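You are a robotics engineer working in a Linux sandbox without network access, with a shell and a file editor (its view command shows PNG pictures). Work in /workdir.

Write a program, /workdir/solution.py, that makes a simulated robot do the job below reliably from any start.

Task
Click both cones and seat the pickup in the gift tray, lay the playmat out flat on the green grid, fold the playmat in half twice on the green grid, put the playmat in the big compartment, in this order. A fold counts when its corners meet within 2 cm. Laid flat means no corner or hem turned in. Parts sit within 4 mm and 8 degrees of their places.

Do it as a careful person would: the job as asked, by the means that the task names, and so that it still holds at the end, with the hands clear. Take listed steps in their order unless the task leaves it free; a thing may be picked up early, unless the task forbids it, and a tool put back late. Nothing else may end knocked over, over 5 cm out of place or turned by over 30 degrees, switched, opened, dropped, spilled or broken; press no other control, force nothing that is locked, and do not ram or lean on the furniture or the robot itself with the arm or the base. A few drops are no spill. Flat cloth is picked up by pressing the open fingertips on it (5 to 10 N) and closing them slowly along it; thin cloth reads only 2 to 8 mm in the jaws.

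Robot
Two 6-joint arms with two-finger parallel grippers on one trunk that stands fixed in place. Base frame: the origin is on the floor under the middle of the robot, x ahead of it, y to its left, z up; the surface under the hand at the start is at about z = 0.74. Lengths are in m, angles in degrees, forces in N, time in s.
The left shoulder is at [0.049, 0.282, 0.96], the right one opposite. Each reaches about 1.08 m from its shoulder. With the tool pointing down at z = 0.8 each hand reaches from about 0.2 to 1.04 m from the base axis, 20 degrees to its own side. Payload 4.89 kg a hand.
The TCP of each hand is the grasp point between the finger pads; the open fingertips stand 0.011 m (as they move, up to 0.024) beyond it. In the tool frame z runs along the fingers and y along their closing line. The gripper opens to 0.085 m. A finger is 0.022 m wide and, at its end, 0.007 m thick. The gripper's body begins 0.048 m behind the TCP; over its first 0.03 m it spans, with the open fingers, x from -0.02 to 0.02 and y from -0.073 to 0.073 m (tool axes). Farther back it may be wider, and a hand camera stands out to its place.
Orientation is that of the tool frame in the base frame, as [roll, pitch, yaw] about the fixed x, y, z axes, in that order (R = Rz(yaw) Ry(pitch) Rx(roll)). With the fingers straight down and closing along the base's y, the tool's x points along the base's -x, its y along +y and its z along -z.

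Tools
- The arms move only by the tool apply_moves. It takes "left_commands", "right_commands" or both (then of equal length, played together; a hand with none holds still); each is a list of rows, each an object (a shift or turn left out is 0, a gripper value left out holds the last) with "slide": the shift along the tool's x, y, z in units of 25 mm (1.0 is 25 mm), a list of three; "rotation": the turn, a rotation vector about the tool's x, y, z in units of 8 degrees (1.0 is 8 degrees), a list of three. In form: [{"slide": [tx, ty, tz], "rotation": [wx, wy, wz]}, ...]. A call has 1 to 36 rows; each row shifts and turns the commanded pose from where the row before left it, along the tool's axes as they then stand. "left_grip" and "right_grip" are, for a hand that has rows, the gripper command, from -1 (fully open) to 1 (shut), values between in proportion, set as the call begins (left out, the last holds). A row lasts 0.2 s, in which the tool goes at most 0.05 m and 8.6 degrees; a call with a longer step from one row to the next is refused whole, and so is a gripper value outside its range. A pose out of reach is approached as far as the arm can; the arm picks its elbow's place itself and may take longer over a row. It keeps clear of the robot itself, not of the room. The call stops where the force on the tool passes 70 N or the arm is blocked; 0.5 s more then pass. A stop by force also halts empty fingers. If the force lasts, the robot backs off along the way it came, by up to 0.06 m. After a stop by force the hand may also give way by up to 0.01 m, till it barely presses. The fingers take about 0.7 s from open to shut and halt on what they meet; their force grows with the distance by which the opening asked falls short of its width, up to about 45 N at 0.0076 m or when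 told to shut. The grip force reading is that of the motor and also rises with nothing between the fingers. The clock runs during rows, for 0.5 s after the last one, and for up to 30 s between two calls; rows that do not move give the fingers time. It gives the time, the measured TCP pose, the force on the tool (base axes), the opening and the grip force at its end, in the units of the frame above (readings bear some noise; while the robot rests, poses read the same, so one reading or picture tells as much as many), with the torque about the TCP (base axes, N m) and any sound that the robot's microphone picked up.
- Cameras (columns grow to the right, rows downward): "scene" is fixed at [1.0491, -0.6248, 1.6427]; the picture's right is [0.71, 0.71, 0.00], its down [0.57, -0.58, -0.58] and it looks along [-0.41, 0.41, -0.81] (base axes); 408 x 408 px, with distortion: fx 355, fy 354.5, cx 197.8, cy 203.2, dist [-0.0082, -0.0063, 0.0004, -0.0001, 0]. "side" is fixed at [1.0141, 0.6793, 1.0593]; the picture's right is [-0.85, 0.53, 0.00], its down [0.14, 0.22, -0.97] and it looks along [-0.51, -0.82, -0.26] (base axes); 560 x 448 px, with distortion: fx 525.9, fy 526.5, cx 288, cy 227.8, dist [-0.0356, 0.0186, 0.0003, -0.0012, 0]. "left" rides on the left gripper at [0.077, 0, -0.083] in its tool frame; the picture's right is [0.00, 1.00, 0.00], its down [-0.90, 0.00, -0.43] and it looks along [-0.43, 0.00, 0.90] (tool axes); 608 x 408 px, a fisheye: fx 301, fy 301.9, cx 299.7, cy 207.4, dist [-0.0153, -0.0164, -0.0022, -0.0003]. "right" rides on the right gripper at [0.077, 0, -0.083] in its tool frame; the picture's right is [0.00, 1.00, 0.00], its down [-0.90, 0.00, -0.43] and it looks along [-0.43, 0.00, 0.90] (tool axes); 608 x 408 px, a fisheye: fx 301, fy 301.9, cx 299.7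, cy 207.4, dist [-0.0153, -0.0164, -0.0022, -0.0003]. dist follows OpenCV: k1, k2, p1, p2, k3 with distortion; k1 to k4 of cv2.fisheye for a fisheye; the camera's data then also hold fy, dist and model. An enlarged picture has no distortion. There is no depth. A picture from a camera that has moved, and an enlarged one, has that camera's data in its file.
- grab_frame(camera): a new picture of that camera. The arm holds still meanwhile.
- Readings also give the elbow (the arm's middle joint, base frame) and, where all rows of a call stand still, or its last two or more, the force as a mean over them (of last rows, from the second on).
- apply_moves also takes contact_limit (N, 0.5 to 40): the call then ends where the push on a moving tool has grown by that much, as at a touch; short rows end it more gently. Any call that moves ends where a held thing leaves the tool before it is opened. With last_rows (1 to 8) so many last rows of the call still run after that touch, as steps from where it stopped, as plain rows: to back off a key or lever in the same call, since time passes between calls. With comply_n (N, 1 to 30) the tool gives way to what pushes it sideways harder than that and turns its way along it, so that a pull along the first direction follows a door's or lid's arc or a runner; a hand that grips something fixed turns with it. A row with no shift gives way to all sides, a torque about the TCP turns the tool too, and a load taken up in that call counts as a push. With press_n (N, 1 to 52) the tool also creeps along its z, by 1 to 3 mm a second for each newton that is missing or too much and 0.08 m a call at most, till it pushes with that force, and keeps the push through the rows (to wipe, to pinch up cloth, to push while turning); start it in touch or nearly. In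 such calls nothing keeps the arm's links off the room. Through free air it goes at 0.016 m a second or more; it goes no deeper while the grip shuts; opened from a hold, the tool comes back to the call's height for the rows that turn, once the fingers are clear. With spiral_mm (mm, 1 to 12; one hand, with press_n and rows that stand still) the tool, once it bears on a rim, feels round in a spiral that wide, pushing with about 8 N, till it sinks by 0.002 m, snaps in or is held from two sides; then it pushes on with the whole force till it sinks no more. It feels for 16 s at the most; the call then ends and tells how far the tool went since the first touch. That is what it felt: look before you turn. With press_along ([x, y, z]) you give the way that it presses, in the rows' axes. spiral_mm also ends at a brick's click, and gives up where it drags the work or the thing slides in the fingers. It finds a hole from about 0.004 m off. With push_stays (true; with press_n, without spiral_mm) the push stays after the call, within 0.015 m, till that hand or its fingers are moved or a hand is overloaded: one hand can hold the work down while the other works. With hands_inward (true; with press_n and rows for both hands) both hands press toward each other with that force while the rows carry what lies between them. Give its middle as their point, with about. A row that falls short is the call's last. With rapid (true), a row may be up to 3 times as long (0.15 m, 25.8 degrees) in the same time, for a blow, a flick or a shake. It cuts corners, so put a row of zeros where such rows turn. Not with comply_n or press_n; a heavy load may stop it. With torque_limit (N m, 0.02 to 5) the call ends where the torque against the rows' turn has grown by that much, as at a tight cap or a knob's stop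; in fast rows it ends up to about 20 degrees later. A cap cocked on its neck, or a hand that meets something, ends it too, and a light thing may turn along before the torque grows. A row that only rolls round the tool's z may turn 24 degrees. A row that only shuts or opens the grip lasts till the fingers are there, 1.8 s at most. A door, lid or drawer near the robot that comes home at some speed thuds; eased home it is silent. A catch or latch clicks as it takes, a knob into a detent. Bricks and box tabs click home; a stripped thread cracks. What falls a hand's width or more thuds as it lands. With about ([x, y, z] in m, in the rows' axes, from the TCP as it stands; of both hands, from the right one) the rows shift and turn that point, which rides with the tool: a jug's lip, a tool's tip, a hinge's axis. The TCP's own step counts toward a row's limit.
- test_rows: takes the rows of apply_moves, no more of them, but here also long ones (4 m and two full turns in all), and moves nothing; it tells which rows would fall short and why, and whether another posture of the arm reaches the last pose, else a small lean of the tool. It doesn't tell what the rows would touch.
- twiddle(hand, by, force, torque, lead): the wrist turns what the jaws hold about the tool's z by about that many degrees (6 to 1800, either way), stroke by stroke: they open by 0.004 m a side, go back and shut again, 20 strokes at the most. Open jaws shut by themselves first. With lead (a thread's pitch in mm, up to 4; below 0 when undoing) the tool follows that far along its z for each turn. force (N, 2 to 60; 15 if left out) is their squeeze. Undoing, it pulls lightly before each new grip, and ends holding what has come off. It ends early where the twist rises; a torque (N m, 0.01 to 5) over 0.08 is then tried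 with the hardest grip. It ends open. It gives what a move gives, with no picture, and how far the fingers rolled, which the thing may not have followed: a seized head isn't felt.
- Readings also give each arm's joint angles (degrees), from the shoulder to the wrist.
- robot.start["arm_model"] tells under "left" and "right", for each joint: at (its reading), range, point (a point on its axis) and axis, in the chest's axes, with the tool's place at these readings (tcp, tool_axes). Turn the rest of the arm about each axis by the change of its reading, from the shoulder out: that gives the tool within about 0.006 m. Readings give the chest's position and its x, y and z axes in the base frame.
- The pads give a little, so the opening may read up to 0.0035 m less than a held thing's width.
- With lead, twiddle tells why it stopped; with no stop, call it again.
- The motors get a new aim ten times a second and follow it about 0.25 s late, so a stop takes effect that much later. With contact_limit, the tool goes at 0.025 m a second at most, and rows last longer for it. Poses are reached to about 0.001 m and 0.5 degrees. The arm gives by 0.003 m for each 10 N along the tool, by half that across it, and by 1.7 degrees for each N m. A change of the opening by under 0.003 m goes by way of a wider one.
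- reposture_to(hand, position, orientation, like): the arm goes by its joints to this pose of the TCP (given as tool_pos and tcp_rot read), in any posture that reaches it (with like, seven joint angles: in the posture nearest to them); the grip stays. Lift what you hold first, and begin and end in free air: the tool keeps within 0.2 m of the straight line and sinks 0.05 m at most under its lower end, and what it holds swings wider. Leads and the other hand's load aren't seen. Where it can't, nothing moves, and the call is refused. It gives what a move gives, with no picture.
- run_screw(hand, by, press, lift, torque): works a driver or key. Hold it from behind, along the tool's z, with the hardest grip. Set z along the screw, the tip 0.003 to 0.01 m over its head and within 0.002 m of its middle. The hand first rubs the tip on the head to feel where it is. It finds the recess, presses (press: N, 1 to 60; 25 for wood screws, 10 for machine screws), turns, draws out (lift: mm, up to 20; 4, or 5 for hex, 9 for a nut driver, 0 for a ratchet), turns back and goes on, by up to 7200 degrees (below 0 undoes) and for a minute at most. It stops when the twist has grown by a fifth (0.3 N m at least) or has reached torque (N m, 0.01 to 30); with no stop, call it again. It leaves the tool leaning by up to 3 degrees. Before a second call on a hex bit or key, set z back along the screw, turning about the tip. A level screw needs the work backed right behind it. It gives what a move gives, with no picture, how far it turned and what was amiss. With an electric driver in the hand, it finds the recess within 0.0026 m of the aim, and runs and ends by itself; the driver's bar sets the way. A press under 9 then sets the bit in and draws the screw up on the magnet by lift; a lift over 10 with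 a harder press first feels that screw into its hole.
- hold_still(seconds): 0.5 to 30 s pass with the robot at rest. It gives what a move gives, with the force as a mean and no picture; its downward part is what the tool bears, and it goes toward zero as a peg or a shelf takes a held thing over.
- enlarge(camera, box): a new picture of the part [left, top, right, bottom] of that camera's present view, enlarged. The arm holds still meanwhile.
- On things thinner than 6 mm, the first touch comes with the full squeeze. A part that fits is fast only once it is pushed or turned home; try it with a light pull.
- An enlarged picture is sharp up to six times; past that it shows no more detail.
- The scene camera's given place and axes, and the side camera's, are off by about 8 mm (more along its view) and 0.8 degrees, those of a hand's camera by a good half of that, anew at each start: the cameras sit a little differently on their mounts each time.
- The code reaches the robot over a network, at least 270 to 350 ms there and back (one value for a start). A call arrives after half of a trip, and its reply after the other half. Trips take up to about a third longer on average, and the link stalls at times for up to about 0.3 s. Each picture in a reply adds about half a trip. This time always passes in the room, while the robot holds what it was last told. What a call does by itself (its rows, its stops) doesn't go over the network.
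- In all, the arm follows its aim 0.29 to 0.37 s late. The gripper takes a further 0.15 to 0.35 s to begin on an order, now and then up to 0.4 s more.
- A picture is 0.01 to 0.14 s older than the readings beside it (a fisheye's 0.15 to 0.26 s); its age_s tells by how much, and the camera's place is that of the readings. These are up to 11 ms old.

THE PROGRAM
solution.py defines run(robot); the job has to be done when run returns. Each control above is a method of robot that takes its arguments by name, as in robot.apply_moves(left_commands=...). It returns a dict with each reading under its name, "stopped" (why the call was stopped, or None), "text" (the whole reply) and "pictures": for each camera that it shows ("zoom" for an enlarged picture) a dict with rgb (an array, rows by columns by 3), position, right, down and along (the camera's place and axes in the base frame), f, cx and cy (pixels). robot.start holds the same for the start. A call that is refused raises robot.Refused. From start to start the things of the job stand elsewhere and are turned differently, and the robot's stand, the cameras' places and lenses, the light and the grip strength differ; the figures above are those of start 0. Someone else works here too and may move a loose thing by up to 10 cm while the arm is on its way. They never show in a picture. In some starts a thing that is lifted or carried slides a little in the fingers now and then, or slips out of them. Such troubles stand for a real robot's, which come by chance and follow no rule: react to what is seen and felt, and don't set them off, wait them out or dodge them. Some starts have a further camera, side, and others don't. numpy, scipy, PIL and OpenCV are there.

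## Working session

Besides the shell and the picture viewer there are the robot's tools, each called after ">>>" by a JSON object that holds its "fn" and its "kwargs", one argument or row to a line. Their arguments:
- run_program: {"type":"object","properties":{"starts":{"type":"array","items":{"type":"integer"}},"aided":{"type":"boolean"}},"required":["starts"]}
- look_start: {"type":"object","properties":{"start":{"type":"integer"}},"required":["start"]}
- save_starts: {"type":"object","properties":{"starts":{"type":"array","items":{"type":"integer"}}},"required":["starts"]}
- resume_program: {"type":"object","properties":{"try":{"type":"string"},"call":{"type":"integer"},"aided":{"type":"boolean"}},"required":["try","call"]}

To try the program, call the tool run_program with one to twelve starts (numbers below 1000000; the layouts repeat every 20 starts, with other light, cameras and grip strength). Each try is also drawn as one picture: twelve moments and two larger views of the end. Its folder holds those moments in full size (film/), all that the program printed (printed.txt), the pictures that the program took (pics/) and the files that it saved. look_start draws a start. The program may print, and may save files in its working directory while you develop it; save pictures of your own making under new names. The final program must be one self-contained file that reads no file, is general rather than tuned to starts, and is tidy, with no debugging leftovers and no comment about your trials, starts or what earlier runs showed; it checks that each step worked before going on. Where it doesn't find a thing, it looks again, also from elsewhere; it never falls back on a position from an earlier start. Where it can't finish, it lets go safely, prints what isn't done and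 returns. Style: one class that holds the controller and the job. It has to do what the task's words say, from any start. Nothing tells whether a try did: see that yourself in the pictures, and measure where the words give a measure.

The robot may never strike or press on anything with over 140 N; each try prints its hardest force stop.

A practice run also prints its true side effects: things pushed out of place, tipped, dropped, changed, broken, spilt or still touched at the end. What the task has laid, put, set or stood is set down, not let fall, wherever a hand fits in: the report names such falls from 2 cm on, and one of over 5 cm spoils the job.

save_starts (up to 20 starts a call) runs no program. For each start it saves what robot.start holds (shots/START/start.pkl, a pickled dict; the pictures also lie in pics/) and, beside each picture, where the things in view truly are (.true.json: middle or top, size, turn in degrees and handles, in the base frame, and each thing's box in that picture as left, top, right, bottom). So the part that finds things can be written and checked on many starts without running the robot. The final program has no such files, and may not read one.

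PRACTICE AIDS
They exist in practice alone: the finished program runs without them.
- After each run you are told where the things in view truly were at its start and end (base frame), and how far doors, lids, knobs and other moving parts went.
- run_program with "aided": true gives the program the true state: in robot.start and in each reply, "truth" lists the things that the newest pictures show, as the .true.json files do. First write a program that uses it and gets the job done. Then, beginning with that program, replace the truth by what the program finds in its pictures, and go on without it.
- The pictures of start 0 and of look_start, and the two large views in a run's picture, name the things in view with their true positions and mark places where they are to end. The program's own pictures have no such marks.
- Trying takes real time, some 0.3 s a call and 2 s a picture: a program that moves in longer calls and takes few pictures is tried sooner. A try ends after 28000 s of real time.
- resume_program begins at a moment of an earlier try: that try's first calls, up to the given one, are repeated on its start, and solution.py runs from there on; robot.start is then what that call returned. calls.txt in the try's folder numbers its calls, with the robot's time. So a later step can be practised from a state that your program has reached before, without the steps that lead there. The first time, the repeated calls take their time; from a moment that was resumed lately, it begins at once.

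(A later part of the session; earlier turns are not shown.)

>>> {"fn": "run_program", "kwargs": {
  "starts": [1,2,3,5,6,8,9,11,12,14,15,17],
  "aided": true
}}

```text
start 1: the program crashed; ended at 243 s after 127 calls; force stops 0; side effects: none; picture: runs/030_start1/film.png
truly, at the start (base frame, m): gift tray middle [0.74, -0.462, 0.76], turned -163.0 degrees; mini pickup middle [0.562, 0.309, 0.753], turned 61.0 degrees; traffic cone middle [0.689, -0.042, 0.76], turned -100.0 degrees; traffic cone middle [0.58, 0.043, 0.76], turned -3.0 degrees; playmat middle [0.843, 0.22, 0.76], its own corners [[0.8, 0.329, 0.745], [0.768, 0.154, 0.746], [0.886, 0.109, 0.778], [0.926, 0.294, 0.745]], 29% lying open; green grid top [0.7, -0.09, 0.74], turned 90.0 degrees; big compartment top [0.751, -0.499, 0.744], turned -163.0 degrees; toy tray middle [0.662, 0.254, 0.746], turned -88.0 degrees; red plug middle [0.645, 0.482, 0.746], turned 0.0 degrees; yellow plug middle [0.545, 0.477, 0.746], turned 0.0 degrees; mat tray middle [0.842, 0.223, 0.757], turned -106.0 degrees; green plug middle [0.695, 0.507, 0.746], turned 0.0 degrees; black plug middle [0.595, 0.525, 0.746], turned 0.0 degrees; supply switch middle [0.841, 0.57, 0.815], turned to -12.0 degrees (shut -12.0, open 12.0)
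truly, at the end (base frame, m): gift tray middle [0.741, -0.465, 0.76], turned -163.0 degrees; mini pickup middle [0.722, -0.182, 0.755], turned 6.0 degrees; traffic cone middle [0.782, -0.333, 0.79], turned -102.0 degrees; traffic cone middle [0.633, -0.379, 0.79], turned -4.0 degrees; playmat middle [0.843, 0.22, 0.76], its own corners [[0.8, 0.329, 0.745], [0.768, 0.154, 0.746], [0.886, 0.109, 0.778], [0.926, 0.294, 0.745]], 29% lying open; green grid top [0.7, -0.09, 0.74], turned 90.0 degrees; big compartment top [0.752, -0.502, 0.744], turned -163.0 degrees; yellow plug middle [0.545, 0.477, 0.746], turned 0.0 degrees; black plug middle [0.595, 0.525, 0.746], turned 0.0 degrees; red plug middle [0.645, 0.482, 0.746], turned 0.0 degrees; mailer front wall middle [0.722, -0.25, 0.531], turned to 0.0 degrees (shut 90.0, open 0.0); green plug middle [0.695, 0.507, 0.746], turned 0.0 degrees; toy tray middle [0.662, 0.254, 0.746], turned -88.0 degrees
truly, parts that move: supply switch turns from -12 (shut) to 12 (open) degrees: -12 at the start, -12 to -12 on the way, -12 at the end; mailer front wall turns from 90 (shut) to 0 (open) degrees: 0 at the start, 0 to 0 on the way, 0 at the end
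23 0.0017 0.0362] [ 0.   0.5 -0. ] 0.00104
183.0 touch 0.0014 right [0.7046, -0.3571, 0.8048, -163.2, -0.0867, 0.2872] F [0.5, -0.5, 0.8] w 0.0268 gf 23.6 ["stopped in row 4 (right hand): the force on the tool changed by as much as was asked; the commanded pose now lies on the row's line, as far along as the tool got"]
186.5 insert [  0.7399  -0.4669 197.0666] 11 16 0.96
188.8 held [0.0023 0.0017 0.0362] [0.0023 0.0017 0.0362] [-0.   0.1 -0. ] 0.00106
192.5 touch 0.0014 right [0.7041, -0.3575, 0.8048, -162.699, -0.4711, 0.1675] F [-0.8, 0.6, 0.0] w 0.0268 gf 23.5 ["stopped in row 4 (right hand): the force on the tool changed by as much as was asked; the commanded pose now lies on the row's line, as far along as the tool got"]
211.6 spot pickup [  0.713  -0.167 154.231] 0.0013
218.9 see pickup [ 0.7133 -0.1661  0.741 ] 154.2 0.00019 0.74
225.1 see pickup [ 0.7133 -0.1675  0.7406] 154.3 0.00019 0.74
231.8 grasp right [0.7128, -0.1671, 0.7772, 154.5999, 0.1332, 0.0474] F [0.5, 0.1, -0.6] w 0.0293 gf 23.4 []
233.5 held [0.0004 0.0002 0.0372] [0.0376 0.01   0.0452] [ 0.  97.8 -0. ] 0.00198
Traceback (most recent call last):
  File "solution.py", line 1534, in run
    j.pack_parts()
    ~~~~~~~~~~~~^^
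  File "solution.py", line 990, in pack_parts
    self.pack_part(kind, x)
    ~~~~~~~~~~~~~~^^^^^^^^^
  File "solution.py", line 975, in pack_part
    elif (self.click_cone(hand, held, x) if kind == 'cone' else self.seat_pickup(hand, held)) and self.is_seated(hand, kind, x):
                                                                ~~~~~~~~~~~~~~~~^^^^^^^^^^^^
  File "solution.py", line 911, in seat_pickup
    held = self.line_up(hand, 'pickup', held, 0, lambda: self.tray[2] + reverse, 0.003)
  File "solution.py", line 865, in line_up
    self.travel({hand: self.holding_at(held, self.slot(x), INSERT_TOP + 0.045, yaw())}, TABLE + 0.125, settle=2)
    ~~~~~~~~~~~^^^^^^^^^^^^^^^^^^^^^^^^^^^^^^^^^^^^^^^^^^^^^^^^^^^^^^^^^^^^^^^^^^^^^^^^^^^^^^^^^^^^^^^^^^^^^^^^^
  File "solution.py", line 458, in travel
    require(False, 'an arm could not get where it had to go')
    ~~~~~~~^^^^^^^^^^^^^^^^^^^^^^^^^^^^^^^^^^^^^^^^^^^^^^^^^^
  File "solution.py", line 304, in require
    raise RuntimeError(problem)
RuntimeError: an arm could not get where it had to go

start 2: the program ran to its end; ended at 177 s after 89 calls; force stops 0; side effects: none; picture: runs/030_start2/film.png
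truly, at the start (base frame, m): gift tray middle [0.625, -0.431, 0.76], turned -109.0 degrees; mini pickup middle [0.469, 0.164, 0.753], turned -56.0 degrees; traffic cone middle [0.464, 0.363, 0.76], turned -154.0 degrees; traffic cone middle [0.427, -0.097, 0.76], turned -95.0 degrees; playmat middle [0.832, 0.215, 0.76], its own corners [[0.763, 0.311, 0.745], [0.776, 0.133, 0.746], [0.902, 0.119, 0.778], [0.894, 0.308, 0.745]], 29% lying open; green grid top [0.6, -0.09, 0.74], turned 90.0 degrees; big compartment top [0.661, -0.443, 0.744], turned -109.0 degrees; mat tray middle [0.831, 0.218, 0.757], turned -91.0 degrees; toy tray middle [0.565, 0.162, 0.746], turned -90.0 degrees; supply switch middle [0.74, 0.57, 0.815], turned to -12.0 degrees (shut -12.0, open 12.0); green plug middle [0.595, 0.508, 0.746], turned 0.0 degrees; red plug middle [0.545, 0.483, 0.746], turned 0.0 degrees; yellow plug middle [0.445, 0.478, 0.746], turned 0.0 degrees; black plug middle [0.495, 0.525, 0.746], turned 0.0 degrees
truly, at the end (base frame, m): gift tray middle [0.626, -0.498, 0.76], turned -109.0 degrees; mini pickup middle [0.517, -0.463, 0.775], turned -109.0 degrees; traffic cone middle [0.493, -0.536, 0.79], turned -168.0 degrees; traffic cone middle [0.542, -0.388, 0.79], turned -108.0 degrees; playmat middle [0.551, -0.103, 0.75], its own corners [[0.689, 0.043, 0.741], [0.462, -0.076, 0.742], [0.488, -0.192, 0.741], [0.735, -0.143, 0.742]], 47% lying open; green grid top [0.6, -0.09, 0.74], turned 90.0 degrees; big compartment top [0.662, -0.51, 0.744], turned -109.0 degrees; toy tray middle [0.565, 0.162, 0.746], turned -90.0 degrees
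truly, parts that move: supply switch turns from -12 (shut) to 12 (open) degrees: -12 at the start, -12 to -12 on the way, -12 at the end
[0.0024 0.0017 0.0362] [-0.  -0.8 -0. ] 0.00044
123.2 touch 0.0079 right [0.5173, -0.3968, 0.7983, -108.5, -0.0948, 0.0317] F [0.3, 0.2, 0.8] w 0.0289 gf 26.8 ["stopped in row 6 (right hand): the force on the tool changed by as much as was asked; the commanded pose now lies on the row's line, as far along as the tool got"]
128.5 insert [  0.6273  -0.4308 251.5283] 14 21 1.0
128.5 see pickup [ 0.5189 -0.3971  0.7596] 71.6 0.00023 0.762
128.5 seated pickup [-0.0004 -0.0011] 0.1
STATE rigid call 70 clock 128.5 wall 246
139.4 wall right [0.6247, -0.5552, 0.7818, -18.5, -0.1897, 0.0635] F [0.2, -0.2, -0.3] w 0.0026 gf 22.4 []
141.9 slid right [0.6242, -0.6227, 0.7817, -18.6002, -0.2214, -0.031] F [1.0, 0.5, 4.0] w 0.0026 gf 22.6 []
STATE clear call 76 clock 145.1 wall 268
149.7 heap [0.834 0.213 0.   ] [0.192 0.186]
152.1 heap [0.832 0.213 0.   ] [0.192 0.183]
158.7 heap left [0.8311, 0.145, 0.7842, 89.7998, -0.0993, 0.2003] F [0.1, 0.1, 0.7] w 0.0504 gf 0.1 []
161.4 heap left [0.8311, 0.1454, 0.7843, 89.7999, -0.0997, 0.1003] F [-0.1, 0.3, -0.7] w 0.0076 gf 18.0 []
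168.0 towed left [0.4231, -0.1306, 0.784, -0.0, 0.3, -0.0] F [0.9, -0.2, 0.7] w 0.0037 gf 6.8 []
STATE towed call 86 clock 171.7 wall 378
175.5 call 89 pic 33 scan {'top_z': 0.782, 'own_corners': [[0.689, 0.043, 0.741], [0.462, -0.076, 0.742], [0.488, -0.192, 0.741], [0.735, -0.143, 0.742]], 'lies_open': 0.47}
     gaps {'AB': 256, 'AC': 309, 'AD': 192, 'BC': 119, 'BD': 281, 'CD': 252}
{'goals': {'left': array([  0.67109933,   0.02080101,   0.764     , -36.8675212 ,   0.        ,   0.        ]), 'right': array([ 0.70781485, -0.13513442,  0.764     , 75.86993869,  0.        ,  0.        ])}, 'leant': None, 'grips': {'left': (1, -45), 'right': (-1, 45)}, 'lift': [{'left': array([  0.6676844 ,   0.03530464,   0.844     , -31.75083804,   0.        ,   0.        ]), 'right': array([ 0.71122977, -0.14963805,  0.844     , 58.24916196,  0.        ,  0.        ])}, {'left': array([  0.60928145,   0.02155347,   1.004     , -31.75083804,   0.        ,   0.        ]), 'right': array([ 0.65282682, -0.16338922,  1.004     , 58.24916196,  0.        ,  0.        ])}, {'left': array([  0.31389655,  -0.0243553 ,   1.149     , -45.        ,   0.        ,   0.        ]), 'right': array([ 0.31389655, -0.2143553 ,  1.149     , 45.        ,  0.        ,  0.        ])}], 'start': array([ 0.31389655, -0.1193553 ]), 'end': array([ 0.75069655, -0.1193553 ]), 'way': np.float64(1.4210854715202004e-14)}
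Tue Dec 22 15:02:18 2026

start 3: the program ran to its end; ended at 171 s after 91 calls; force stops 0; side effects: none; picture: runs/030_start3/film.png
truly, at the start (base frame, m): gift tray middle [0.718, -0.3, 0.76], turned 165.0 degrees; mini pickup middle [0.546, 0.255, 0.753], turned -139.0 degrees; traffic cone middle [0.531, -0.047, 0.76], turned 118.0 degrees; traffic cone middle [0.669, 0.029, 0.76], turned -146.0 degrees; playmat middle [0.834, 0.337, 0.76], its own corners [[0.755, 0.424, 0.745], [0.788, 0.248, 0.746], [0.914, 0.249, 0.778], [0.885, 0.436, 0.745]], 29% lying open; green grid top [0.7, 0.01, 0.74], turned 90.0 degrees; big compartment top [0.708, -0.337, 0.744], turned 165.0 degrees; toy tray middle [0.642, 0.395, 0.746], turned -89.0 degrees; mat tray middle [0.832, 0.339, 0.757], turned -85.0 degrees; red plug middle [0.645, 0.582, 0.746], turned 0.0 degrees; yellow plug middle [0.545, 0.577, 0.746], turned 0.0 degrees; green plug middle [0.695, 0.607, 0.746], turned 0.0 degrees; black plug middle [0.595, 0.625, 0.746], turned 0.0 degrees
truly, at the end (base frame, m): gift tray middle [0.719, -0.417, 0.76], turned 165.0 degrees; mini pickup middle [0.748, -0.308, 0.775], turned 164.0 degrees; traffic cone middle [0.674, -0.287, 0.79], turned 117.0 degrees; traffic cone middle [0.824, -0.328, 0.79], turned -145.0 degrees; playmat middle [0.65, 0.012, 0.753], its own corners [[0.765, 0.183, 0.741], [0.571, -0.033, 0.741], [0.574, -0.024, 0.742], [0.817, 0.003, 0.742]], 44% lying open; green grid top [0.7, 0.01, 0.74], turned 90.0 degrees; big compartment top [0.709, -0.454, 0.744], turned 165.0 degrees; mat tray middle [0.831, 0.336, 0.757], turned -86.0 degrees; toy tray middle [0.642, 0.395, 0.746], turned -89.0 degrees
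truly, parts that move: supply switch turns from -12 (shut) to 12 (open) degrees: -12 at the start, -12 to -12 on the way, -12 at the end
379] [0.0013 0.0004 0.0379] [0.  1.2 0. ] 0.00014
64.1 insert [  0.7153  -0.2996 164.5605] 10 16 1.0
66.4 held [0.0013 0.0004 0.0379] [0.0012 0.0006 0.0379] [ 0.  -0.3 -0. ] 0.00013
74.3 touch -0.0003 right [0.6718, -0.1706, 0.8082, -0.0005, -0.2, -0.3] F [-0.3, 1.3, 1.0] w 0.0147 gf 38.9 ['heard: snap', "stopped in row 8 (right hand): the force on the tool changed by as much as was asked; the commanded pose now lies on the row's line, as far along as the tool got"]
79.6 insert [  0.7157  -0.3004 164.5403] 14 21 1.0
79.6 see cone [ 0.6713 -0.17    0.7699] 0.0 4e-05 0.77
79.6 seated cone [0.0004 0.0003] 0
86.7 see pickup [0.5446 0.2556 0.7396] 41.4 0.00019 0.74
90.1 see pickup [0.5445 0.2558 0.7398] 41.3 0.00018 0.74
97.5 grasp right [0.5439, 0.2557, 0.7756, 41.4008, 0.4234, -0.0266] F [-1.0, 0.3, 3.0] w 0.0287 gf 38.9 []
99.3 held [-0.0002 -0.0005  0.0356] [0.0002 0.0013 0.0356] [-0.  -0.3 -0. ] 0.0003
104.0 insert [  0.7162  -0.3006 164.5442] 8 17 0.88
106.2 held [0.0002 0.0013 0.0356] [0.0009 0.0002 0.0356] [-0.   0.6  0. ] 0.00022
113.7 touch 0.0083 right [0.746, -0.1921, 0.7973, -15.1, -0.0521, -0.1931] F [-0.1, -0.6, 0.7] w 0.0287 gf 39.0 ["stopped in row 6 (right hand): the force on the tool changed by as much as was asked; the commanded pose now lies on the row's line, as far along as the tool got"]
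118.7 insert [  0.716   -0.3004 164.5971] 14 21 1.0
118.7 see pickup [ 0.7459 -0.1915  0.7611] -15.8 0.00018 0.762
118.7 seated pickup [-0.0007 -0.0004] 0.3
STATE rigid call 72 clock 118.7 wall 234
128.6 wall right [0.6749, -0.4484, 0.7828, -15.3, -0.0965, 0.0264] F [0.4, 0.0, 1.6] w 0.0026 gf 34.3 []
132.0 slid right [0.6758, -0.5646, 0.7827, -15.4003, -0.2459, -0.1397] F [-2.7, -0.7, 4.0] w 0.0026 gf 34.3 []
STATE clear call 78 clock 136.4 wall 259
140.6 heap [0.836 0.337 1.219] [0.19  0.179]
143.1 heap [0.834 0.332 8.973] [0.18  0.197]
149.7 heap left [0.8481, 0.2689, 0.7847, 99.1002, 0.0671, 0.2133] F [1.2, 2.0, 0.1] w 0.0503 gf 0.0 []
155.6 heap left [0.848, 0.2692, 0.7846, 99.2001, -0.0827, -0.1147] F [-1.4, 1.1, 0.2] w 0.0026 gf 8.2 []
162.2 towed left [0.5301, -0.0309, 0.7837, 0.5, 0.0009, -0.1] F [0.6, 0.0, 1.1] w 0.0026 gf 7.7 []
STATE towed call 88 clock 165.9 wall 382
169.7 call 91 pic 33 scan {'top_z': 0.794, 'own_corners': [[0.765, 0.183, 0.741], [0.571, -0.033, 0.741], [0.574, -0.024, 0.742], [0.817, 0.003, 0.742]], 'lies_open': 0.44}
     gaps {'AB': 290, 'AC': 282, 'AD': 187, 'BC': 10, 'BD': 249, 'CD': 244}
None
Tue Dec 22 15:02:24 2026

start 5: the program crashed; ended at 190 s after 102 calls; force stops 0; side effects: none; picture: runs/030_start5/film.png
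truly, at the start (base frame, m): gift tray middle [0.533, -0.251, 0.76], turned 43.0 degrees; mini pickup middle [0.515, 0.097, 0.753], turned 82.0 degrees; traffic cone middle [0.506, 0.02, 0.76], turned 158.0 degrees; traffic cone middle [0.511, 0.424, 0.764], turned -141.0 degrees; playmat middle [0.743, 0.285, 0.76], its own corners [[0.74, 0.403, 0.745], [0.651, 0.248, 0.746], [0.747, 0.166, 0.778], [0.846, 0.327, 0.745]], 29% lying open; green grid top [0.55, 0.01, 0.74], turned 90.0 degrees; big compartment top [0.507, -0.223, 0.744], turned 43.0 degrees; supply switch middle [0.691, 0.67, 0.815], turned to -12.0 degrees (shut -12.0, open 12.0); green plug middle [0.545, 0.607, 0.746], turned 0.0 degrees; toy tray middle [0.496, 0.355, 0.746], turned -84.0 degrees; red plug middle [0.495, 0.582, 0.746], turned 0.0 degrees; mat tray middle [0.744, 0.288, 0.757], turned -125.0 degrees; black plug middle [0.445, 0.625, 0.746], turned 0.0 degrees; yellow plug middle [0.395, 0.577, 0.746], turned 0.0 degrees
truly, at the end (base frame, m): gift tray middle [0.54, -0.255, 0.76], turned 42.0 degrees; mini pickup middle [0.515, 0.097, 0.753], turned 82.0 degrees; traffic cone middle [0.674, -0.288, 0.79], turned 178.0 degrees; traffic cone middle [0.558, -0.392, 0.79], turned -69.0 degrees; playmat middle [0.743, 0.285, 0.76], its own corners [[0.74, 0.403, 0.745], [0.651, 0.248, 0.746], [0.747, 0.166, 0.778], [0.846, 0.327, 0.745]], 29% lying open; green grid top [0.55, 0.01, 0.74], turned 90.0 degrees; big compartment top [0.514, -0.226, 0.744], turned 42.0 degrees; toy tray middle [0.496, 0.355, 0.746], turned -84.0 degrees; mat tray middle [0.744, 0.288, 0.757], turned -125.0 degrees; red plug middle [0.495, 0.582, 0.746], turned 0.0 degrees; green plug middle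 [0.545, 0.607, 0.746], turned 0.0 degrees; yellow plug middle [0.395, 0.577, 0.746], turned 0.0 degrees; black plug middle [0.445, 0.625, 0.746], turned 0.0 degrees; supply switch middle [0.691, 0.67, 0.815], turned to -12.0 degrees (shut -12.0, open 12.0)
truly, parts that move: supply switch turns from -12 (shut) to 12 (open) degrees: -12 at the start, -12 to -12 on the way, -12 at the end
71] [  0.  -33.2  -0. ] 0.00034
147.8 touch -0.0098 right [0.6904, -0.2905, 0.8146, -20.1743, 11.7084, 32.8795] F [-0.3, -0.1, 0.8] w 0.0149 gf 32.8 ["stopped in row 4 (right hand): the force on the tool changed by as much as was asked; the commanded pose now lies on the row's line, as far along as the tool got"]
155.1 spiral -0.0093 right [0.6822, -0.2858, 0.8139, -22.0659, 11.4489, 33.5661] F [-0.5, 0.3, 0.4] w 0.0149 gf 32.6 ['the right tool went since the first touch: [-0.0081, 0.0044, -0.0004]', 'stopped in row 3 (right hand): it sank and bears again, or is held from two sides; the commanded pose is now the measured one']
158.6 insert [ 0.54   -0.2539 41.4469] 14 21 1.0
160.7 held [-0.0076 -0.0002  0.0371] [-0.0095 -0.      0.0369] [-0.  -1.2 -0. ] 7e-05
165.2 touch 0.0011 right [0.6866, -0.2921, 0.8043, -20.2362, 11.9792, 34.4862] F [0.2, -1.2, 5.0] w 0.0146 gf 32.8 []
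166.7 press 0.0016 right [0.6866, -0.2918, 0.8038, -20.1705, 11.9504, 34.2827] F [3.6, -3.1, 14.3] w 0.0146 gf 32.6 ['heard: snap']
172.8 insert [ 0.537  -0.2505 41.521 ] 14 21 0.94
172.8 see cone [ 0.6746 -0.2875  0.7677] 0.0 6e-05 0.77
172.8 seated cone [ 0.0031 -0.0032] 0
177.2 spot cone [ 0.695 -0.295  0.   ] 0.0018
177.2 spot cone [ 0.568 -0.405  0.   ] 0.0018
180.8 spot cone [ 0.7   -0.275  0.   ] 0.0013
180.8 spot cone [ 0.572 -0.388  0.   ] 0.0016
184.9 spot cone [ 0.685 -0.297  0.   ] 0.0009
184.9 spot cone [ 0.557 -0.41   0.   ] 0.0009
184.9 spot cone [ 0.7   -0.275  0.   ] 0.0013
184.9 spot cone [ 0.572 -0.388  0.   ] 0.0016
189.2 spot cone [ 0.685 -0.297  0.   ] 0.0009
189.2 spot cone [ 0.557 -0.41   0.   ] 0.0009
189.2 spot cone [ 0.7   -0.275  0.   ] 0.0013
189.2 spot cone [ 0.572 -0.388  0.   ] 0.0016
Traceback (most recent call last):
  File "solution.py", line 1534, in run
    j.pack_parts()
    ~~~~~~~~~~~~^^
  File "solution.py", line 990, in pack_parts
    self.pack_part(kind, x)
    ~~~~~~~~~~~~~~^^^^^^^^^
  File "solution.py", line 964, in pack_part
    near = self.next_part(kind)
  File "solution.py", line 958, in next_part
    require(self.loose[kind], f'the {kind} was not found')
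    ~~~~~~~^^^^^^^^^^^^^^^^^^^^^^^^^^^^^^^^^^^^^^^^^^^^^^^
  File "solution.py", line 304, in require
    raise RuntimeError(problem)
RuntimeError: the cone was not found

start 6: the program crashed; ended at 59 s after 33 calls; force stops 0; side effects: gift cone is still touched; picture: runs/030_start6/film.png
truly, at the start (base frame, m): gift tray middle [0.682, -0.251, 0.76], turned -31.0 degrees; mini pickup middle [0.471, 0.204, 0.753], turned -97.0 degrees; traffic cone middle [0.629, -0.016, 0.76], turned -57.0 degrees; traffic cone middle [0.513, 0.023, 0.76], turned 76.0 degrees; playmat middle [0.857, 0.272, 0.76], its own corners [[0.796, 0.373, 0.745], [0.795, 0.194, 0.746], [0.919, 0.17, 0.778], [0.926, 0.36, 0.745]], 29% lying open; green grid top [0.65, -0.04, 0.74], turned 90.0 degrees; big compartment top [0.702, -0.218, 0.744], turned -31.0 degrees; toy tray middle [0.601, 0.331, 0.746], turned -78.0 degrees; mat tray middle [0.856, 0.275, 0.757], turned -96.0 degrees; yellow plug middle [0.495, 0.527, 0.746], turned 0.0 degrees; red plug middle [0.595, 0.532, 0.746], turned 0.0 degrees
truly, at the end (base frame, m): gift tray middle [0.682, -0.251, 0.76], turned -31.0 degrees; mini pickup middle [0.471, 0.204, 0.753], turned -97.0 degrees; traffic cone middle [0.484, -0.327, 0.993], turned -58.0 degrees; traffic cone middle [0.513, 0.023, 0.76], turned 76.0 degrees; playmat middle [0.857, 0.272, 0.76], its own corners [[0.796, 0.373, 0.745], [0.795, 0.194, 0.746], [0.919, 0.17, 0.778], [0.926, 0.36, 0.745]], 29% lying open; green grid top [0.65, -0.04, 0.74], turned 90.0 degrees; big compartment top [0.702, -0.218, 0.744], turned -31.0 degrees; yellow plug middle [0.495, 0.527, 0.746], turned 0.0 degrees; black plug middle [0.545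, 0.575, 0.746], turned 0.0 degrees; red plug middle [0.595, 0.532, 0.746], turned 0.0 degrees; green plug middle [0.645, 0.557, 0.746], turned 0.0 degrees; toy tray middle [0.601, 0.331, 0.746], turned -78.0 degrees; supply switch middle [0.791, 0.62, 0.815], turned to -12.0 degrees (shut -12.0, open 12.0)
truly, parts that move: supply switch turns from -12 (shut) to 12 (open) degrees: -12 at the start, -12 to -12 on the way, -12 at the end
cwd /workdir/runs/030_start6 True Tue Dec 22 14:56:59 2026 2
12.2 calib [307, 304, 271, 259, 298, 310, 207, 111] 0.254 [  3.    2.3   4.3  -3.8  -7.7  -5.7   4.1  -3.4   2.2 -12.1   0.8  -1.9] [ 0.6503 -0.04    0.0709]
12.2 spot cone [ 0.629 -0.015  0.   ] 0.0013
12.2 spot cone [0.512 0.022 0.   ] 0.0017
12.2 spot pickup [ 0.471  0.203 83.551] 0.0011
22.2 see cone [ 0.6305 -0.015   0.7388] 0.0 4e-05 0.74
29.9 grasp right [0.6304, -0.0132, 0.7758, -14.8999, 0.0709, -0.1224] F [-0.3, -0.7, 2.3] w 0.0148 gf 40.7 []
31.8 held [-0.     -0.0019  0.0358] [0.0004 0.0015 0.0358] [ 0.   0.3 -0. ] 0.00011
Traceback (most recent call last):
  File "solution.py", line 1534, in run
    j.pack_parts()
    ~~~~~~~~~~~~^^
  File "solution.py", line 990, in pack_parts
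    self.pack_part(kind, x)
    ~~~~~~~~~~~~~~^^^^^^^^^
  File "solution.py", line 975, in pack_part
    elif (self.click_cone(hand, held, x) if kind == 'cone' else self.seat_pickup(hand, held)) and self.is_seated(hand, kind, x):
          ~~~~~~~~~~~~~~~^^^^^^^^^^^^^^^
  File "solution.py", line 888, in click_cone
    held = self.line_up(hand, 'cone', held, x, lambda: yaw, PEG_HEIGHT + 0.003)
  File "solution.py", line 872, in line_up
    require(False, 'the insert of the gift tray could not be made out')
    ~~~~~~~^^^^^^^^^^^^^^^^^^^^^^^^^^^^^^^^^^^^^^^^^^^^^^^^^^^^^^^^^^^^
  File "solution.py", line 304, in require
    raise RuntimeError(problem)
RuntimeError: the insert of the gift tray could not be made out

start 8: the program ran to its end; ended at 174 s after 90 calls; force stops 0; side effects: none; picture: runs/030_start8/film.png
truly, at the start (base frame, m): gift tray middle [0.597, -0.211, 0.76], turned -105.0 degrees; mini pickup middle [0.534, 0.012, 0.753], turned 41.0 degrees; traffic cone middle [0.488, 0.31, 0.76], turned -104.0 degrees; traffic cone middle [0.542, 0.101, 0.76], turned 13.0 degrees; playmat middle [0.82, 0.234, 0.76], its own corners [[0.737, 0.319, 0.745], [0.777, 0.144, 0.746], [0.903, 0.149, 0.778], [0.867, 0.335, 0.745]], 29% lying open; green grid top [0.6, -0.09, 0.74], turned 90.0 degrees; big compartment top [0.634, -0.221, 0.744], turned -105.0 degrees; toy tray middle [0.593, 0.247, 0.746], turned -90.0 degrees; mat tray middle [0.818, 0.237, 0.757], turned -83.0 degrees; red plug middle [0.545, 0.482, 0.746], turned 0.0 degrees; green plug middle [0.595, 0.507, 0.746], turned 0.0 degrees; supply switch middle [0.741, 0.57, 0.815], turned to -12.0 degrees (shut -12.0, open 12.0); yellow plug middle [0.445, 0.477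, 0.746], turned 0.0 degrees; black plug middle [0.495, 0.525, 0.746], turned 0.0 degrees
truly, at the end (base frame, m): gift tray middle [0.598, -0.491, 0.76], turned -105.0 degrees; mini pickup middle [0.488, -0.463, 0.775], turned -106.0 degrees; traffic cone middle [0.467, -0.537, 0.79], turned -104.0 degrees; traffic cone middle [0.508, -0.386, 0.79], turned 3.0 degrees; playmat middle [0.545, -0.111, 0.75], its own corners [[0.687, 0.034, 0.741], [0.437, -0.117, 0.741], [0.462, -0.121, 0.743], [0.732, -0.144, 0.742]], 49% lying open; green grid top [0.6, -0.09, 0.74], turned 90.0 degrees; big compartment top [0.635, -0.501, 0.744], turned -105.0 degrees; toy tray middle [0.593, 0.247, 0.746], turned -90.0 degrees
truly, parts that move: supply switch turns from -12 (shut) to 12 (open) degrees: -12 at the start, -12 to -12 on the way, -12 at the end
63] [ 0.0018 -0.001   0.0363] [-0.  -0.3 -0. ] 0.00053
119.5 touch 0.0042 right [0.4885, -0.1847, 0.8021, -105.1998, -0.1489, -0.1668] F [0.6, 0.1, 0.2] w 0.0292 gf 19.7 ["stopped in row 6 (right hand): the force on the tool changed by as much as was asked; the commanded pose now lies on the row's line, as far along as the tool got"]
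124.7 insert [  0.5981  -0.212  254.9899] 14 21 1.0
124.7 see pickup [ 0.488  -0.1853  0.7592] 73.9 0.00024 0.762
124.7 seated pickup [-0.0002 -0.0014] 1.0
STATE rigid call 71 clock 124.7 wall 241
135.5 wall right [0.6041, -0.3362, 0.7815, -14.9003, 0.1738, 0.2642] F [-0.2, -0.3, 0.0] w 0.0028 gf 15.5 []
139.7 slid right [0.603, -0.6148, 0.7815, -15.001, 0.3933, 0.3087] F [-0.1, 3.2, 5.1] w 0.0028 gf 15.7 []
STATE clear call 77 clock 143.3 wall 267
147.0 heap [0.822 0.232 8.13 ] [0.187 0.19 ]
149.3 heap [0.821 0.231 8.531] [0.184 0.193]
156.0 heap left [0.8301, 0.166, 0.7834, 98.3997, -0.1428, 0.2822] F [-0.4, 0.5, 0.6] w 0.0505 gf 0.1 []
159.1 heap left [0.8302, 0.1659, 0.7834, 98.4003, 0.0551, 0.3114] F [-1.4, 1.5, 0.9] w 0.0035 gf 20.1 []
165.9 towed left [0.4246, -0.1299, 0.7831, 0.3001, -0.1005, 0.0995] F [-0.3, 0.1, 0.1] w 0.0034 gf 19.9 []
STATE towed call 87 clock 169.5 wall 383
173.2 call 90 pic 33 scan {'top_z': 0.787, 'own_corners': [[0.687, 0.034, 0.741], [0.437, -0.117, 0.741], [0.462, -0.121, 0.743], [0.732, -0.144, 0.742]], 'lies_open': 0.49}
     gaps {'AB': 292, 'AC': 273, 'AD': 184, 'BC': 25, 'BD': 296, 'CD': 271}
{'goals': {'left': array([  0.6702979 ,   0.01044011,   0.764     , -34.93544864,   0.        ,   0.        ]), 'right': array([ 0.70380509, -0.13844968,  0.764     , 78.65994482,  0.        ,  0.        ])}, 'leant': None, 'grips': {'left': (1, -45), 'right': (-1, 45)}, 'lift': [{'left': array([  0.66619369,   0.02867721,   0.844     , -32.31705762,   0.        ,   0.        ]), 'right': array([ 0.70790929, -0.15668678,  0.844     , 57.68294238,  0.        ,  0.        ])}, {'left': array([  0.6076577 ,   0.01550386,   1.004     , -32.31705762,   0.        ,   0.        ]), 'right': array([ 0.64937329, -0.16986013,  1.004     , 57.68294238,  0.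        ,  0.        ])}, {'left': array([  0.31305364,  -0.02479007,   1.149     , -45.        ,   0.        ,   0.        ]), 'right': array([ 0.31305364, -0.21479007,  1.149     , 45.        ,  0.        ,  0.        ])}], 'start': array([ 0.31305364, -0.11979007]), 'end': array([ 0.74985364, -0.11979007]), 'way': np.float64(0.0)}
Tue Dec 22 15:02:24 2026

start 9: the program ran to its end; ended at 161 s after 82 calls; force stops 0; side effects: none; picture: runs/030_start9/film.png
truly, at the start (base frame, m): gift tray middle [0.599, -0.516, 0.76], turned -143.0 degrees; mini pickup middle [0.507, 0.151, 0.753], turned 2.0 degrees; traffic cone middle [0.423, -0.006, 0.76], turned -140.0 degrees; traffic cone middle [0.424, 0.362, 0.76], turned -148.0 degrees; playmat middle [0.782, 0.261, 0.76], its own corners [[0.674, 0.309, 0.745], [0.775, 0.162, 0.746], [0.89, 0.212, 0.778], [0.789, 0.372, 0.745]], 29% lying open; green grid top [0.55, -0.04, 0.74], turned 90.0 degrees; big compartment top [0.622, -0.546, 0.744], turned -143.0 degrees; toy tray middle [0.524, 0.281, 0.746], turned -99.0 degrees; mat tray middle [0.779, 0.263, 0.757], turned -61.0 degrees
truly, at the end (base frame, m): gift tray middle [0.599, -0.516, 0.76], turned -143.0 degrees; mini pickup middle [0.53, -0.426, 0.775], turned -143.0 degrees; traffic cone middle [0.594, -0.378, 0.79], turned -138.0 degrees; traffic cone middle [0.469, -0.471, 0.79], turned -147.0 degrees; playmat middle [0.501, -0.051, 0.752], its own corners [[0.643, 0.087, 0.744], [0.411, -0.052, 0.742], [0.44, -0.176, 0.741], [0.676, -0.041, 0.741]], 41% lying open; green grid top [0.55, -0.04, 0.74], turned 90.0 degrees; big compartment top [0.622, -0.547, 0.744], turned -143.0 degrees; toy tray middle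 [0.524, 0.281, 0.746], turned -99.0 degrees
truly, parts that move: supply switch turns from -12 (shut) to 12 (open) degrees: -12 at the start, -12 to -12 on the way, -12 at the end
[ 0.5942 -0.3774  0.7696] 0.0 4e-05 0.77
49.8 seated cone [0.0001 0.0005] 0
58.8 see cone [0.4235 0.3631 0.7403] 0.0 5e-05 0.74
66.6 grasp right [0.4237, 0.3629, 0.777, -0.2998, 0.1995, -0.101] F [-0.1, -1.0, -0.5] w 0.015 gf 22.1 []
68.3 held [0.0001 0.0001 0.037 ] [0.0008 0.0005 0.037 ] [-0.   0.8 -0. ] 9e-05
74.5 insert [  0.5971  -0.5188 215.266 ] 8 8 0.75
76.8 held [0.0008 0.0005 0.037 ] [0.0009 0.0005 0.037 ] [-0.  -0.1  0. ] 0.00013
84.7 touch -0.0002 right [0.4685, -0.4708, 0.8072, 0.0001, 0.1, -0.1] F [0.3, 1.1, 1.0] w 0.015 gf 22.1 ['heard: snap', "stopped in row 8 (right hand): the force on the tool changed by as much as was asked; the commanded pose now lies on the row's line, as far along as the tool got"]
90.1 insert [  0.5987  -0.5152 216.4562] 14 21 1.0
90.1 see cone [ 0.469  -0.4698  0.769 ] 0.0 4e-05 0.77
90.1 seated cone [-0.0001  0.0003] 0
95.9 see pickup [0.5064 0.1513 0.7402] -177.8 0.00017 0.74
102.5 grasp right [0.5064, 0.1506, 0.7767, 1.8999, -0.0966, -0.1033] F [0.1, -0.2, -0.8] w 0.0291 gf 21.3 []
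104.3 held [0.     0.0008 0.0367] [0.0011 0.0005 0.0367] [-0. -0.  0.] 0.00023
110.2 insert [  0.5986  -0.5156 216.5536] 10 16 0.88
112.5 held [0.0011 0.0005 0.0367] [ 0.0007 -0.0004  0.0367] [ 0. -0.  0.] 0.00035
116.9 touch 0.0079 right [0.5309, -0.4252, 0.7988, -143.5999, 0.1398, -0.0211] F [0.4, -0.1, 0.3] w 0.0291 gf 22.3 ["stopped in row 6 (right hand): the force on the tool changed by as much as was asked; the commanded pose now lies on the row's line, as far along as the tool got"]
122.3 insert [  0.5986  -0.5156 216.565 ] 14 21 1.0
122.3 see pickup [ 0.5297 -0.4256  0.761 ] 36.5 0.00024 0.762
122.3 seated pickup [-0.0009 -0.0009] 0.0
STATE rigid call 69 clock 122.3 wall 214
STATE clear call 69 clock 122.3 wall 214
127.5 heap [ 0.786  0.258 29.745] [0.187 0.195]
129.8 heap [ 0.783  0.256 32.735] [0.18  0.199]
137.1 heap left [0.8186, 0.2015, 0.7825, 122.7002, -0.0239, 0.2223] F [0.3, -0.4, -0.1] w 0.0503 gf 0.1 []
143.1 heap left [0.8184, 0.202, 0.7826, 122.7002, 0.1143, 0.1922] F [0.3, 0.0, -0.7] w 0.0034 gf 4.6 []
150.7 towed left [0.3742, -0.0815, 0.7829, 0.2, 0.1, 0.0003] F [-0.5, 0.5, 0.4] w 0.0034 gf 4.5 []
STATE towed call 79 clock 154.3 wall 343
159.5 call 82 pic 32 scan {'top_z': 0.785, 'own_corners': [[0.643, 0.087, 0.744], [0.411, -0.052, 0.742], [0.44, -0.176, 0.741], [0.676, -0.041, 0.741]], 'lies_open': 0.41}
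     gaps {'AB': 270, 'AC': 332, 'AD': 132, 'BC': 127, 'BD': 265, 'CD': 272}
None
Tue Dec 22 15:02:46 2026

start 11: the program crashed; ended at 150 s after 79 calls; force stops 0; side effects: none; picture: runs/030_start11/film.png
truly, at the start (base frame, m): gift tray middle [0.643, -0.152, 0.76], turned 164.0 degrees; mini pickup middle [0.64, 0.133, 0.753], turned -46.0 degrees; traffic cone middle [0.708, 0.174, 0.76], turned 160.0 degrees; traffic cone middle [0.547, 0.268, 0.76], turned -67.0 degrees; playmat middle [0.921, 0.222, 0.76], its own corners [[0.885, 0.335, 0.745], [0.843, 0.161, 0.746], [0.957, 0.109, 0.778], [1.008, 0.292, 0.745]], 29% lying open; green grid top [0.7, -0.04, 0.74], turned 90.0 degrees; big compartment top [0.633, -0.189, 0.744], turned 164.0 degrees; toy tray middle [0.683, 0.326, 0.746], turned -85.0 degrees; red plug middle [0.645, 0.533, 0.746], turned 0.0 degrees; yellow plug middle [0.545, 0.528, 0.746], turned 0.0 degrees; green plug middle [0.695, 0.558, 0.746], turned 0.0 degrees; black plug middle [0.595, 0.575, 0.746], turned 0.0 degrees; supply switch middle [0.84, 0.62, 0.815], turned to -12.0 degrees (shut -12.0, open 12.0); mat tray middle [0.921, 0.226, 0.757], turned -109.0 degrees
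truly, at the end (base frame, m): gift tray middle [0.645, -0.468, 0.76], turned 164.0 degrees; mini pickup middle [0.677, -0.358, 0.775], turned 164.0 degrees; traffic cone middle [0.751, -0.379, 0.79], turned 171.0 degrees; traffic cone middle [0.601, -0.337, 0.79], turned -67.0 degrees; playmat middle [0.921, 0.222, 0.76], its own corners [[0.885, 0.335, 0.745], [0.843, 0.161, 0.746], [0.957, 0.109, 0.778], [1.008, 0.292, 0.745]], 29% lying open; green grid top [0.7, -0.04, 0.74], turned 90.0 degrees; big compartment top [0.634, -0.505, 0.744], turned 164.0 degrees; mat tray middle [0.921, 0.226, 0.757], turned -109.0 degrees; toy tray middle [0.683, 0.326, 0.746], turned -85.0 degrees; supply switch middle [0.84, 0.62, 0.815], turned to -12.0 degrees (shut -12.0, open 12.0); green plug middle [0.695, 0.558, 0.746], turned 0.0 degrees; red plug middle [0.645, 0.533, 0.746], turned 0.0 degrees
truly, parts that move: supply switch turns from -12 (shut) to 12 (open) degrees: -12 at the start, -12 to -12 on the way, -12 at the end
 0.0006] 0
54.1 see cone [0.5478 0.2685 0.7401] 0.0 4e-05 0.74
61.5 grasp left [0.5477, 0.2689, 0.777, -0.1001, -0.1002, -0.0998] F [0.3, -0.3, -0.3] w 0.0149 gf 34.6 []
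63.4 held [-0.0001 -0.0003  0.037 ] [ 0.0008 -0.0001  0.037 ] [-0.   1.5 -0. ] 0.00014
67.4 insert [  0.6432  -0.1528 163.8505] 6 12 1.0
69.8 held [ 0.0008 -0.0001  0.037 ] [ 0.001  -0.0003  0.037 ] [ 0.   0.1 -0. ] 0.00014
76.5 touch -0.0000 left [0.6012, -0.0219, 0.807, 0.2998, -0.1995, -0.101] F [0.0, -0.2, 1.3] w 0.0149 gf 34.5 ['heard: snap', "stopped in row 8 (left hand): the force on the tool changed by as much as was asked; the commanded pose now lies on the row's line, as far along as the tool got"]
82.1 insert [  0.6438  -0.153  163.9053] 14 21 1.0
82.1 see cone [ 0.6007 -0.0216  0.7699] 0.0 3e-05 0.77
82.1 seated cone [0.0002 0.0008] 0
86.0 see pickup [0.639  0.1329 0.7411] 133.4 0.00018 0.74
91.8 see pickup [0.6398 0.1326 0.7406] 133.5 0.00019 0.74
98.6 grasp left [0.6398, 0.1323, 0.7764, 133.5998, 0.2138, 0.0655] F [0.5, -0.3, 0.6] w 0.0294 gf 34.8 []
100.4 held [-0.0003 -0.0002  0.0364] [-0.0006  0.0002  0.0364] [ 0.  -0.9  0. ] 0.00025
106.6 insert [  0.6439  -0.1528 163.8864] 7 15 0.95
109.0 held [-0.0006  0.0002  0.0364] [-0.0004 -0.0002  0.0364] [0.  0.7 0. ] 0.00024
117.0 touch 0.0082 left [0.6759, -0.0435, 0.7982, -15.8002, 0.2197, 0.0418] F [0.2, 1.2, 0.9] w 0.0294 gf 35.0 ["stopped in row 6 (left hand): the force on the tool changed by as much as was asked; the commanded pose now lies on the row's line, as far along as the tool got"]
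122.4 insert [  0.6435  -0.153  163.8761] 14 21 1.0
122.4 see pickup [ 0.6762 -0.0439  0.7616] -15.4 0.00019 0.762
122.4 seated pickup [0.001  0.0001] 0.7
STATE rigid call 70 clock 122.4 wall 223
137.0 wall right [0.6011, -0.3007, 0.7817, -16.1999, 0.0681, -0.1239] F [0.3, -0.4, 0.5] w 0.0029 gf 29.8 []
141.7 slid right [0.6023, -0.6151, 0.7815, -16.1001, -0.1238, -0.0683] F [-0.4, 0.5, 2.7] w 0.0029 gf 30.4 []
STATE clear call 77 clock 144.9 wall 253
Traceback (most recent call last):
  File "solution.py", line 1539, in run
    j.fetch_mat()
    ~~~~~~~~~~~^^
  File "solution.py", line 1140, in fetch_mat
    frame, size = self.spot_heap([self.look(hand)])
    ^^^^^^^^^^^
TypeError: cannot unpack non-iterable NoneType object

start 12: the program ran to its end; ended at 179 s after 94 calls; force stops 0; side effects: none; picture: runs/030_start12/film.png
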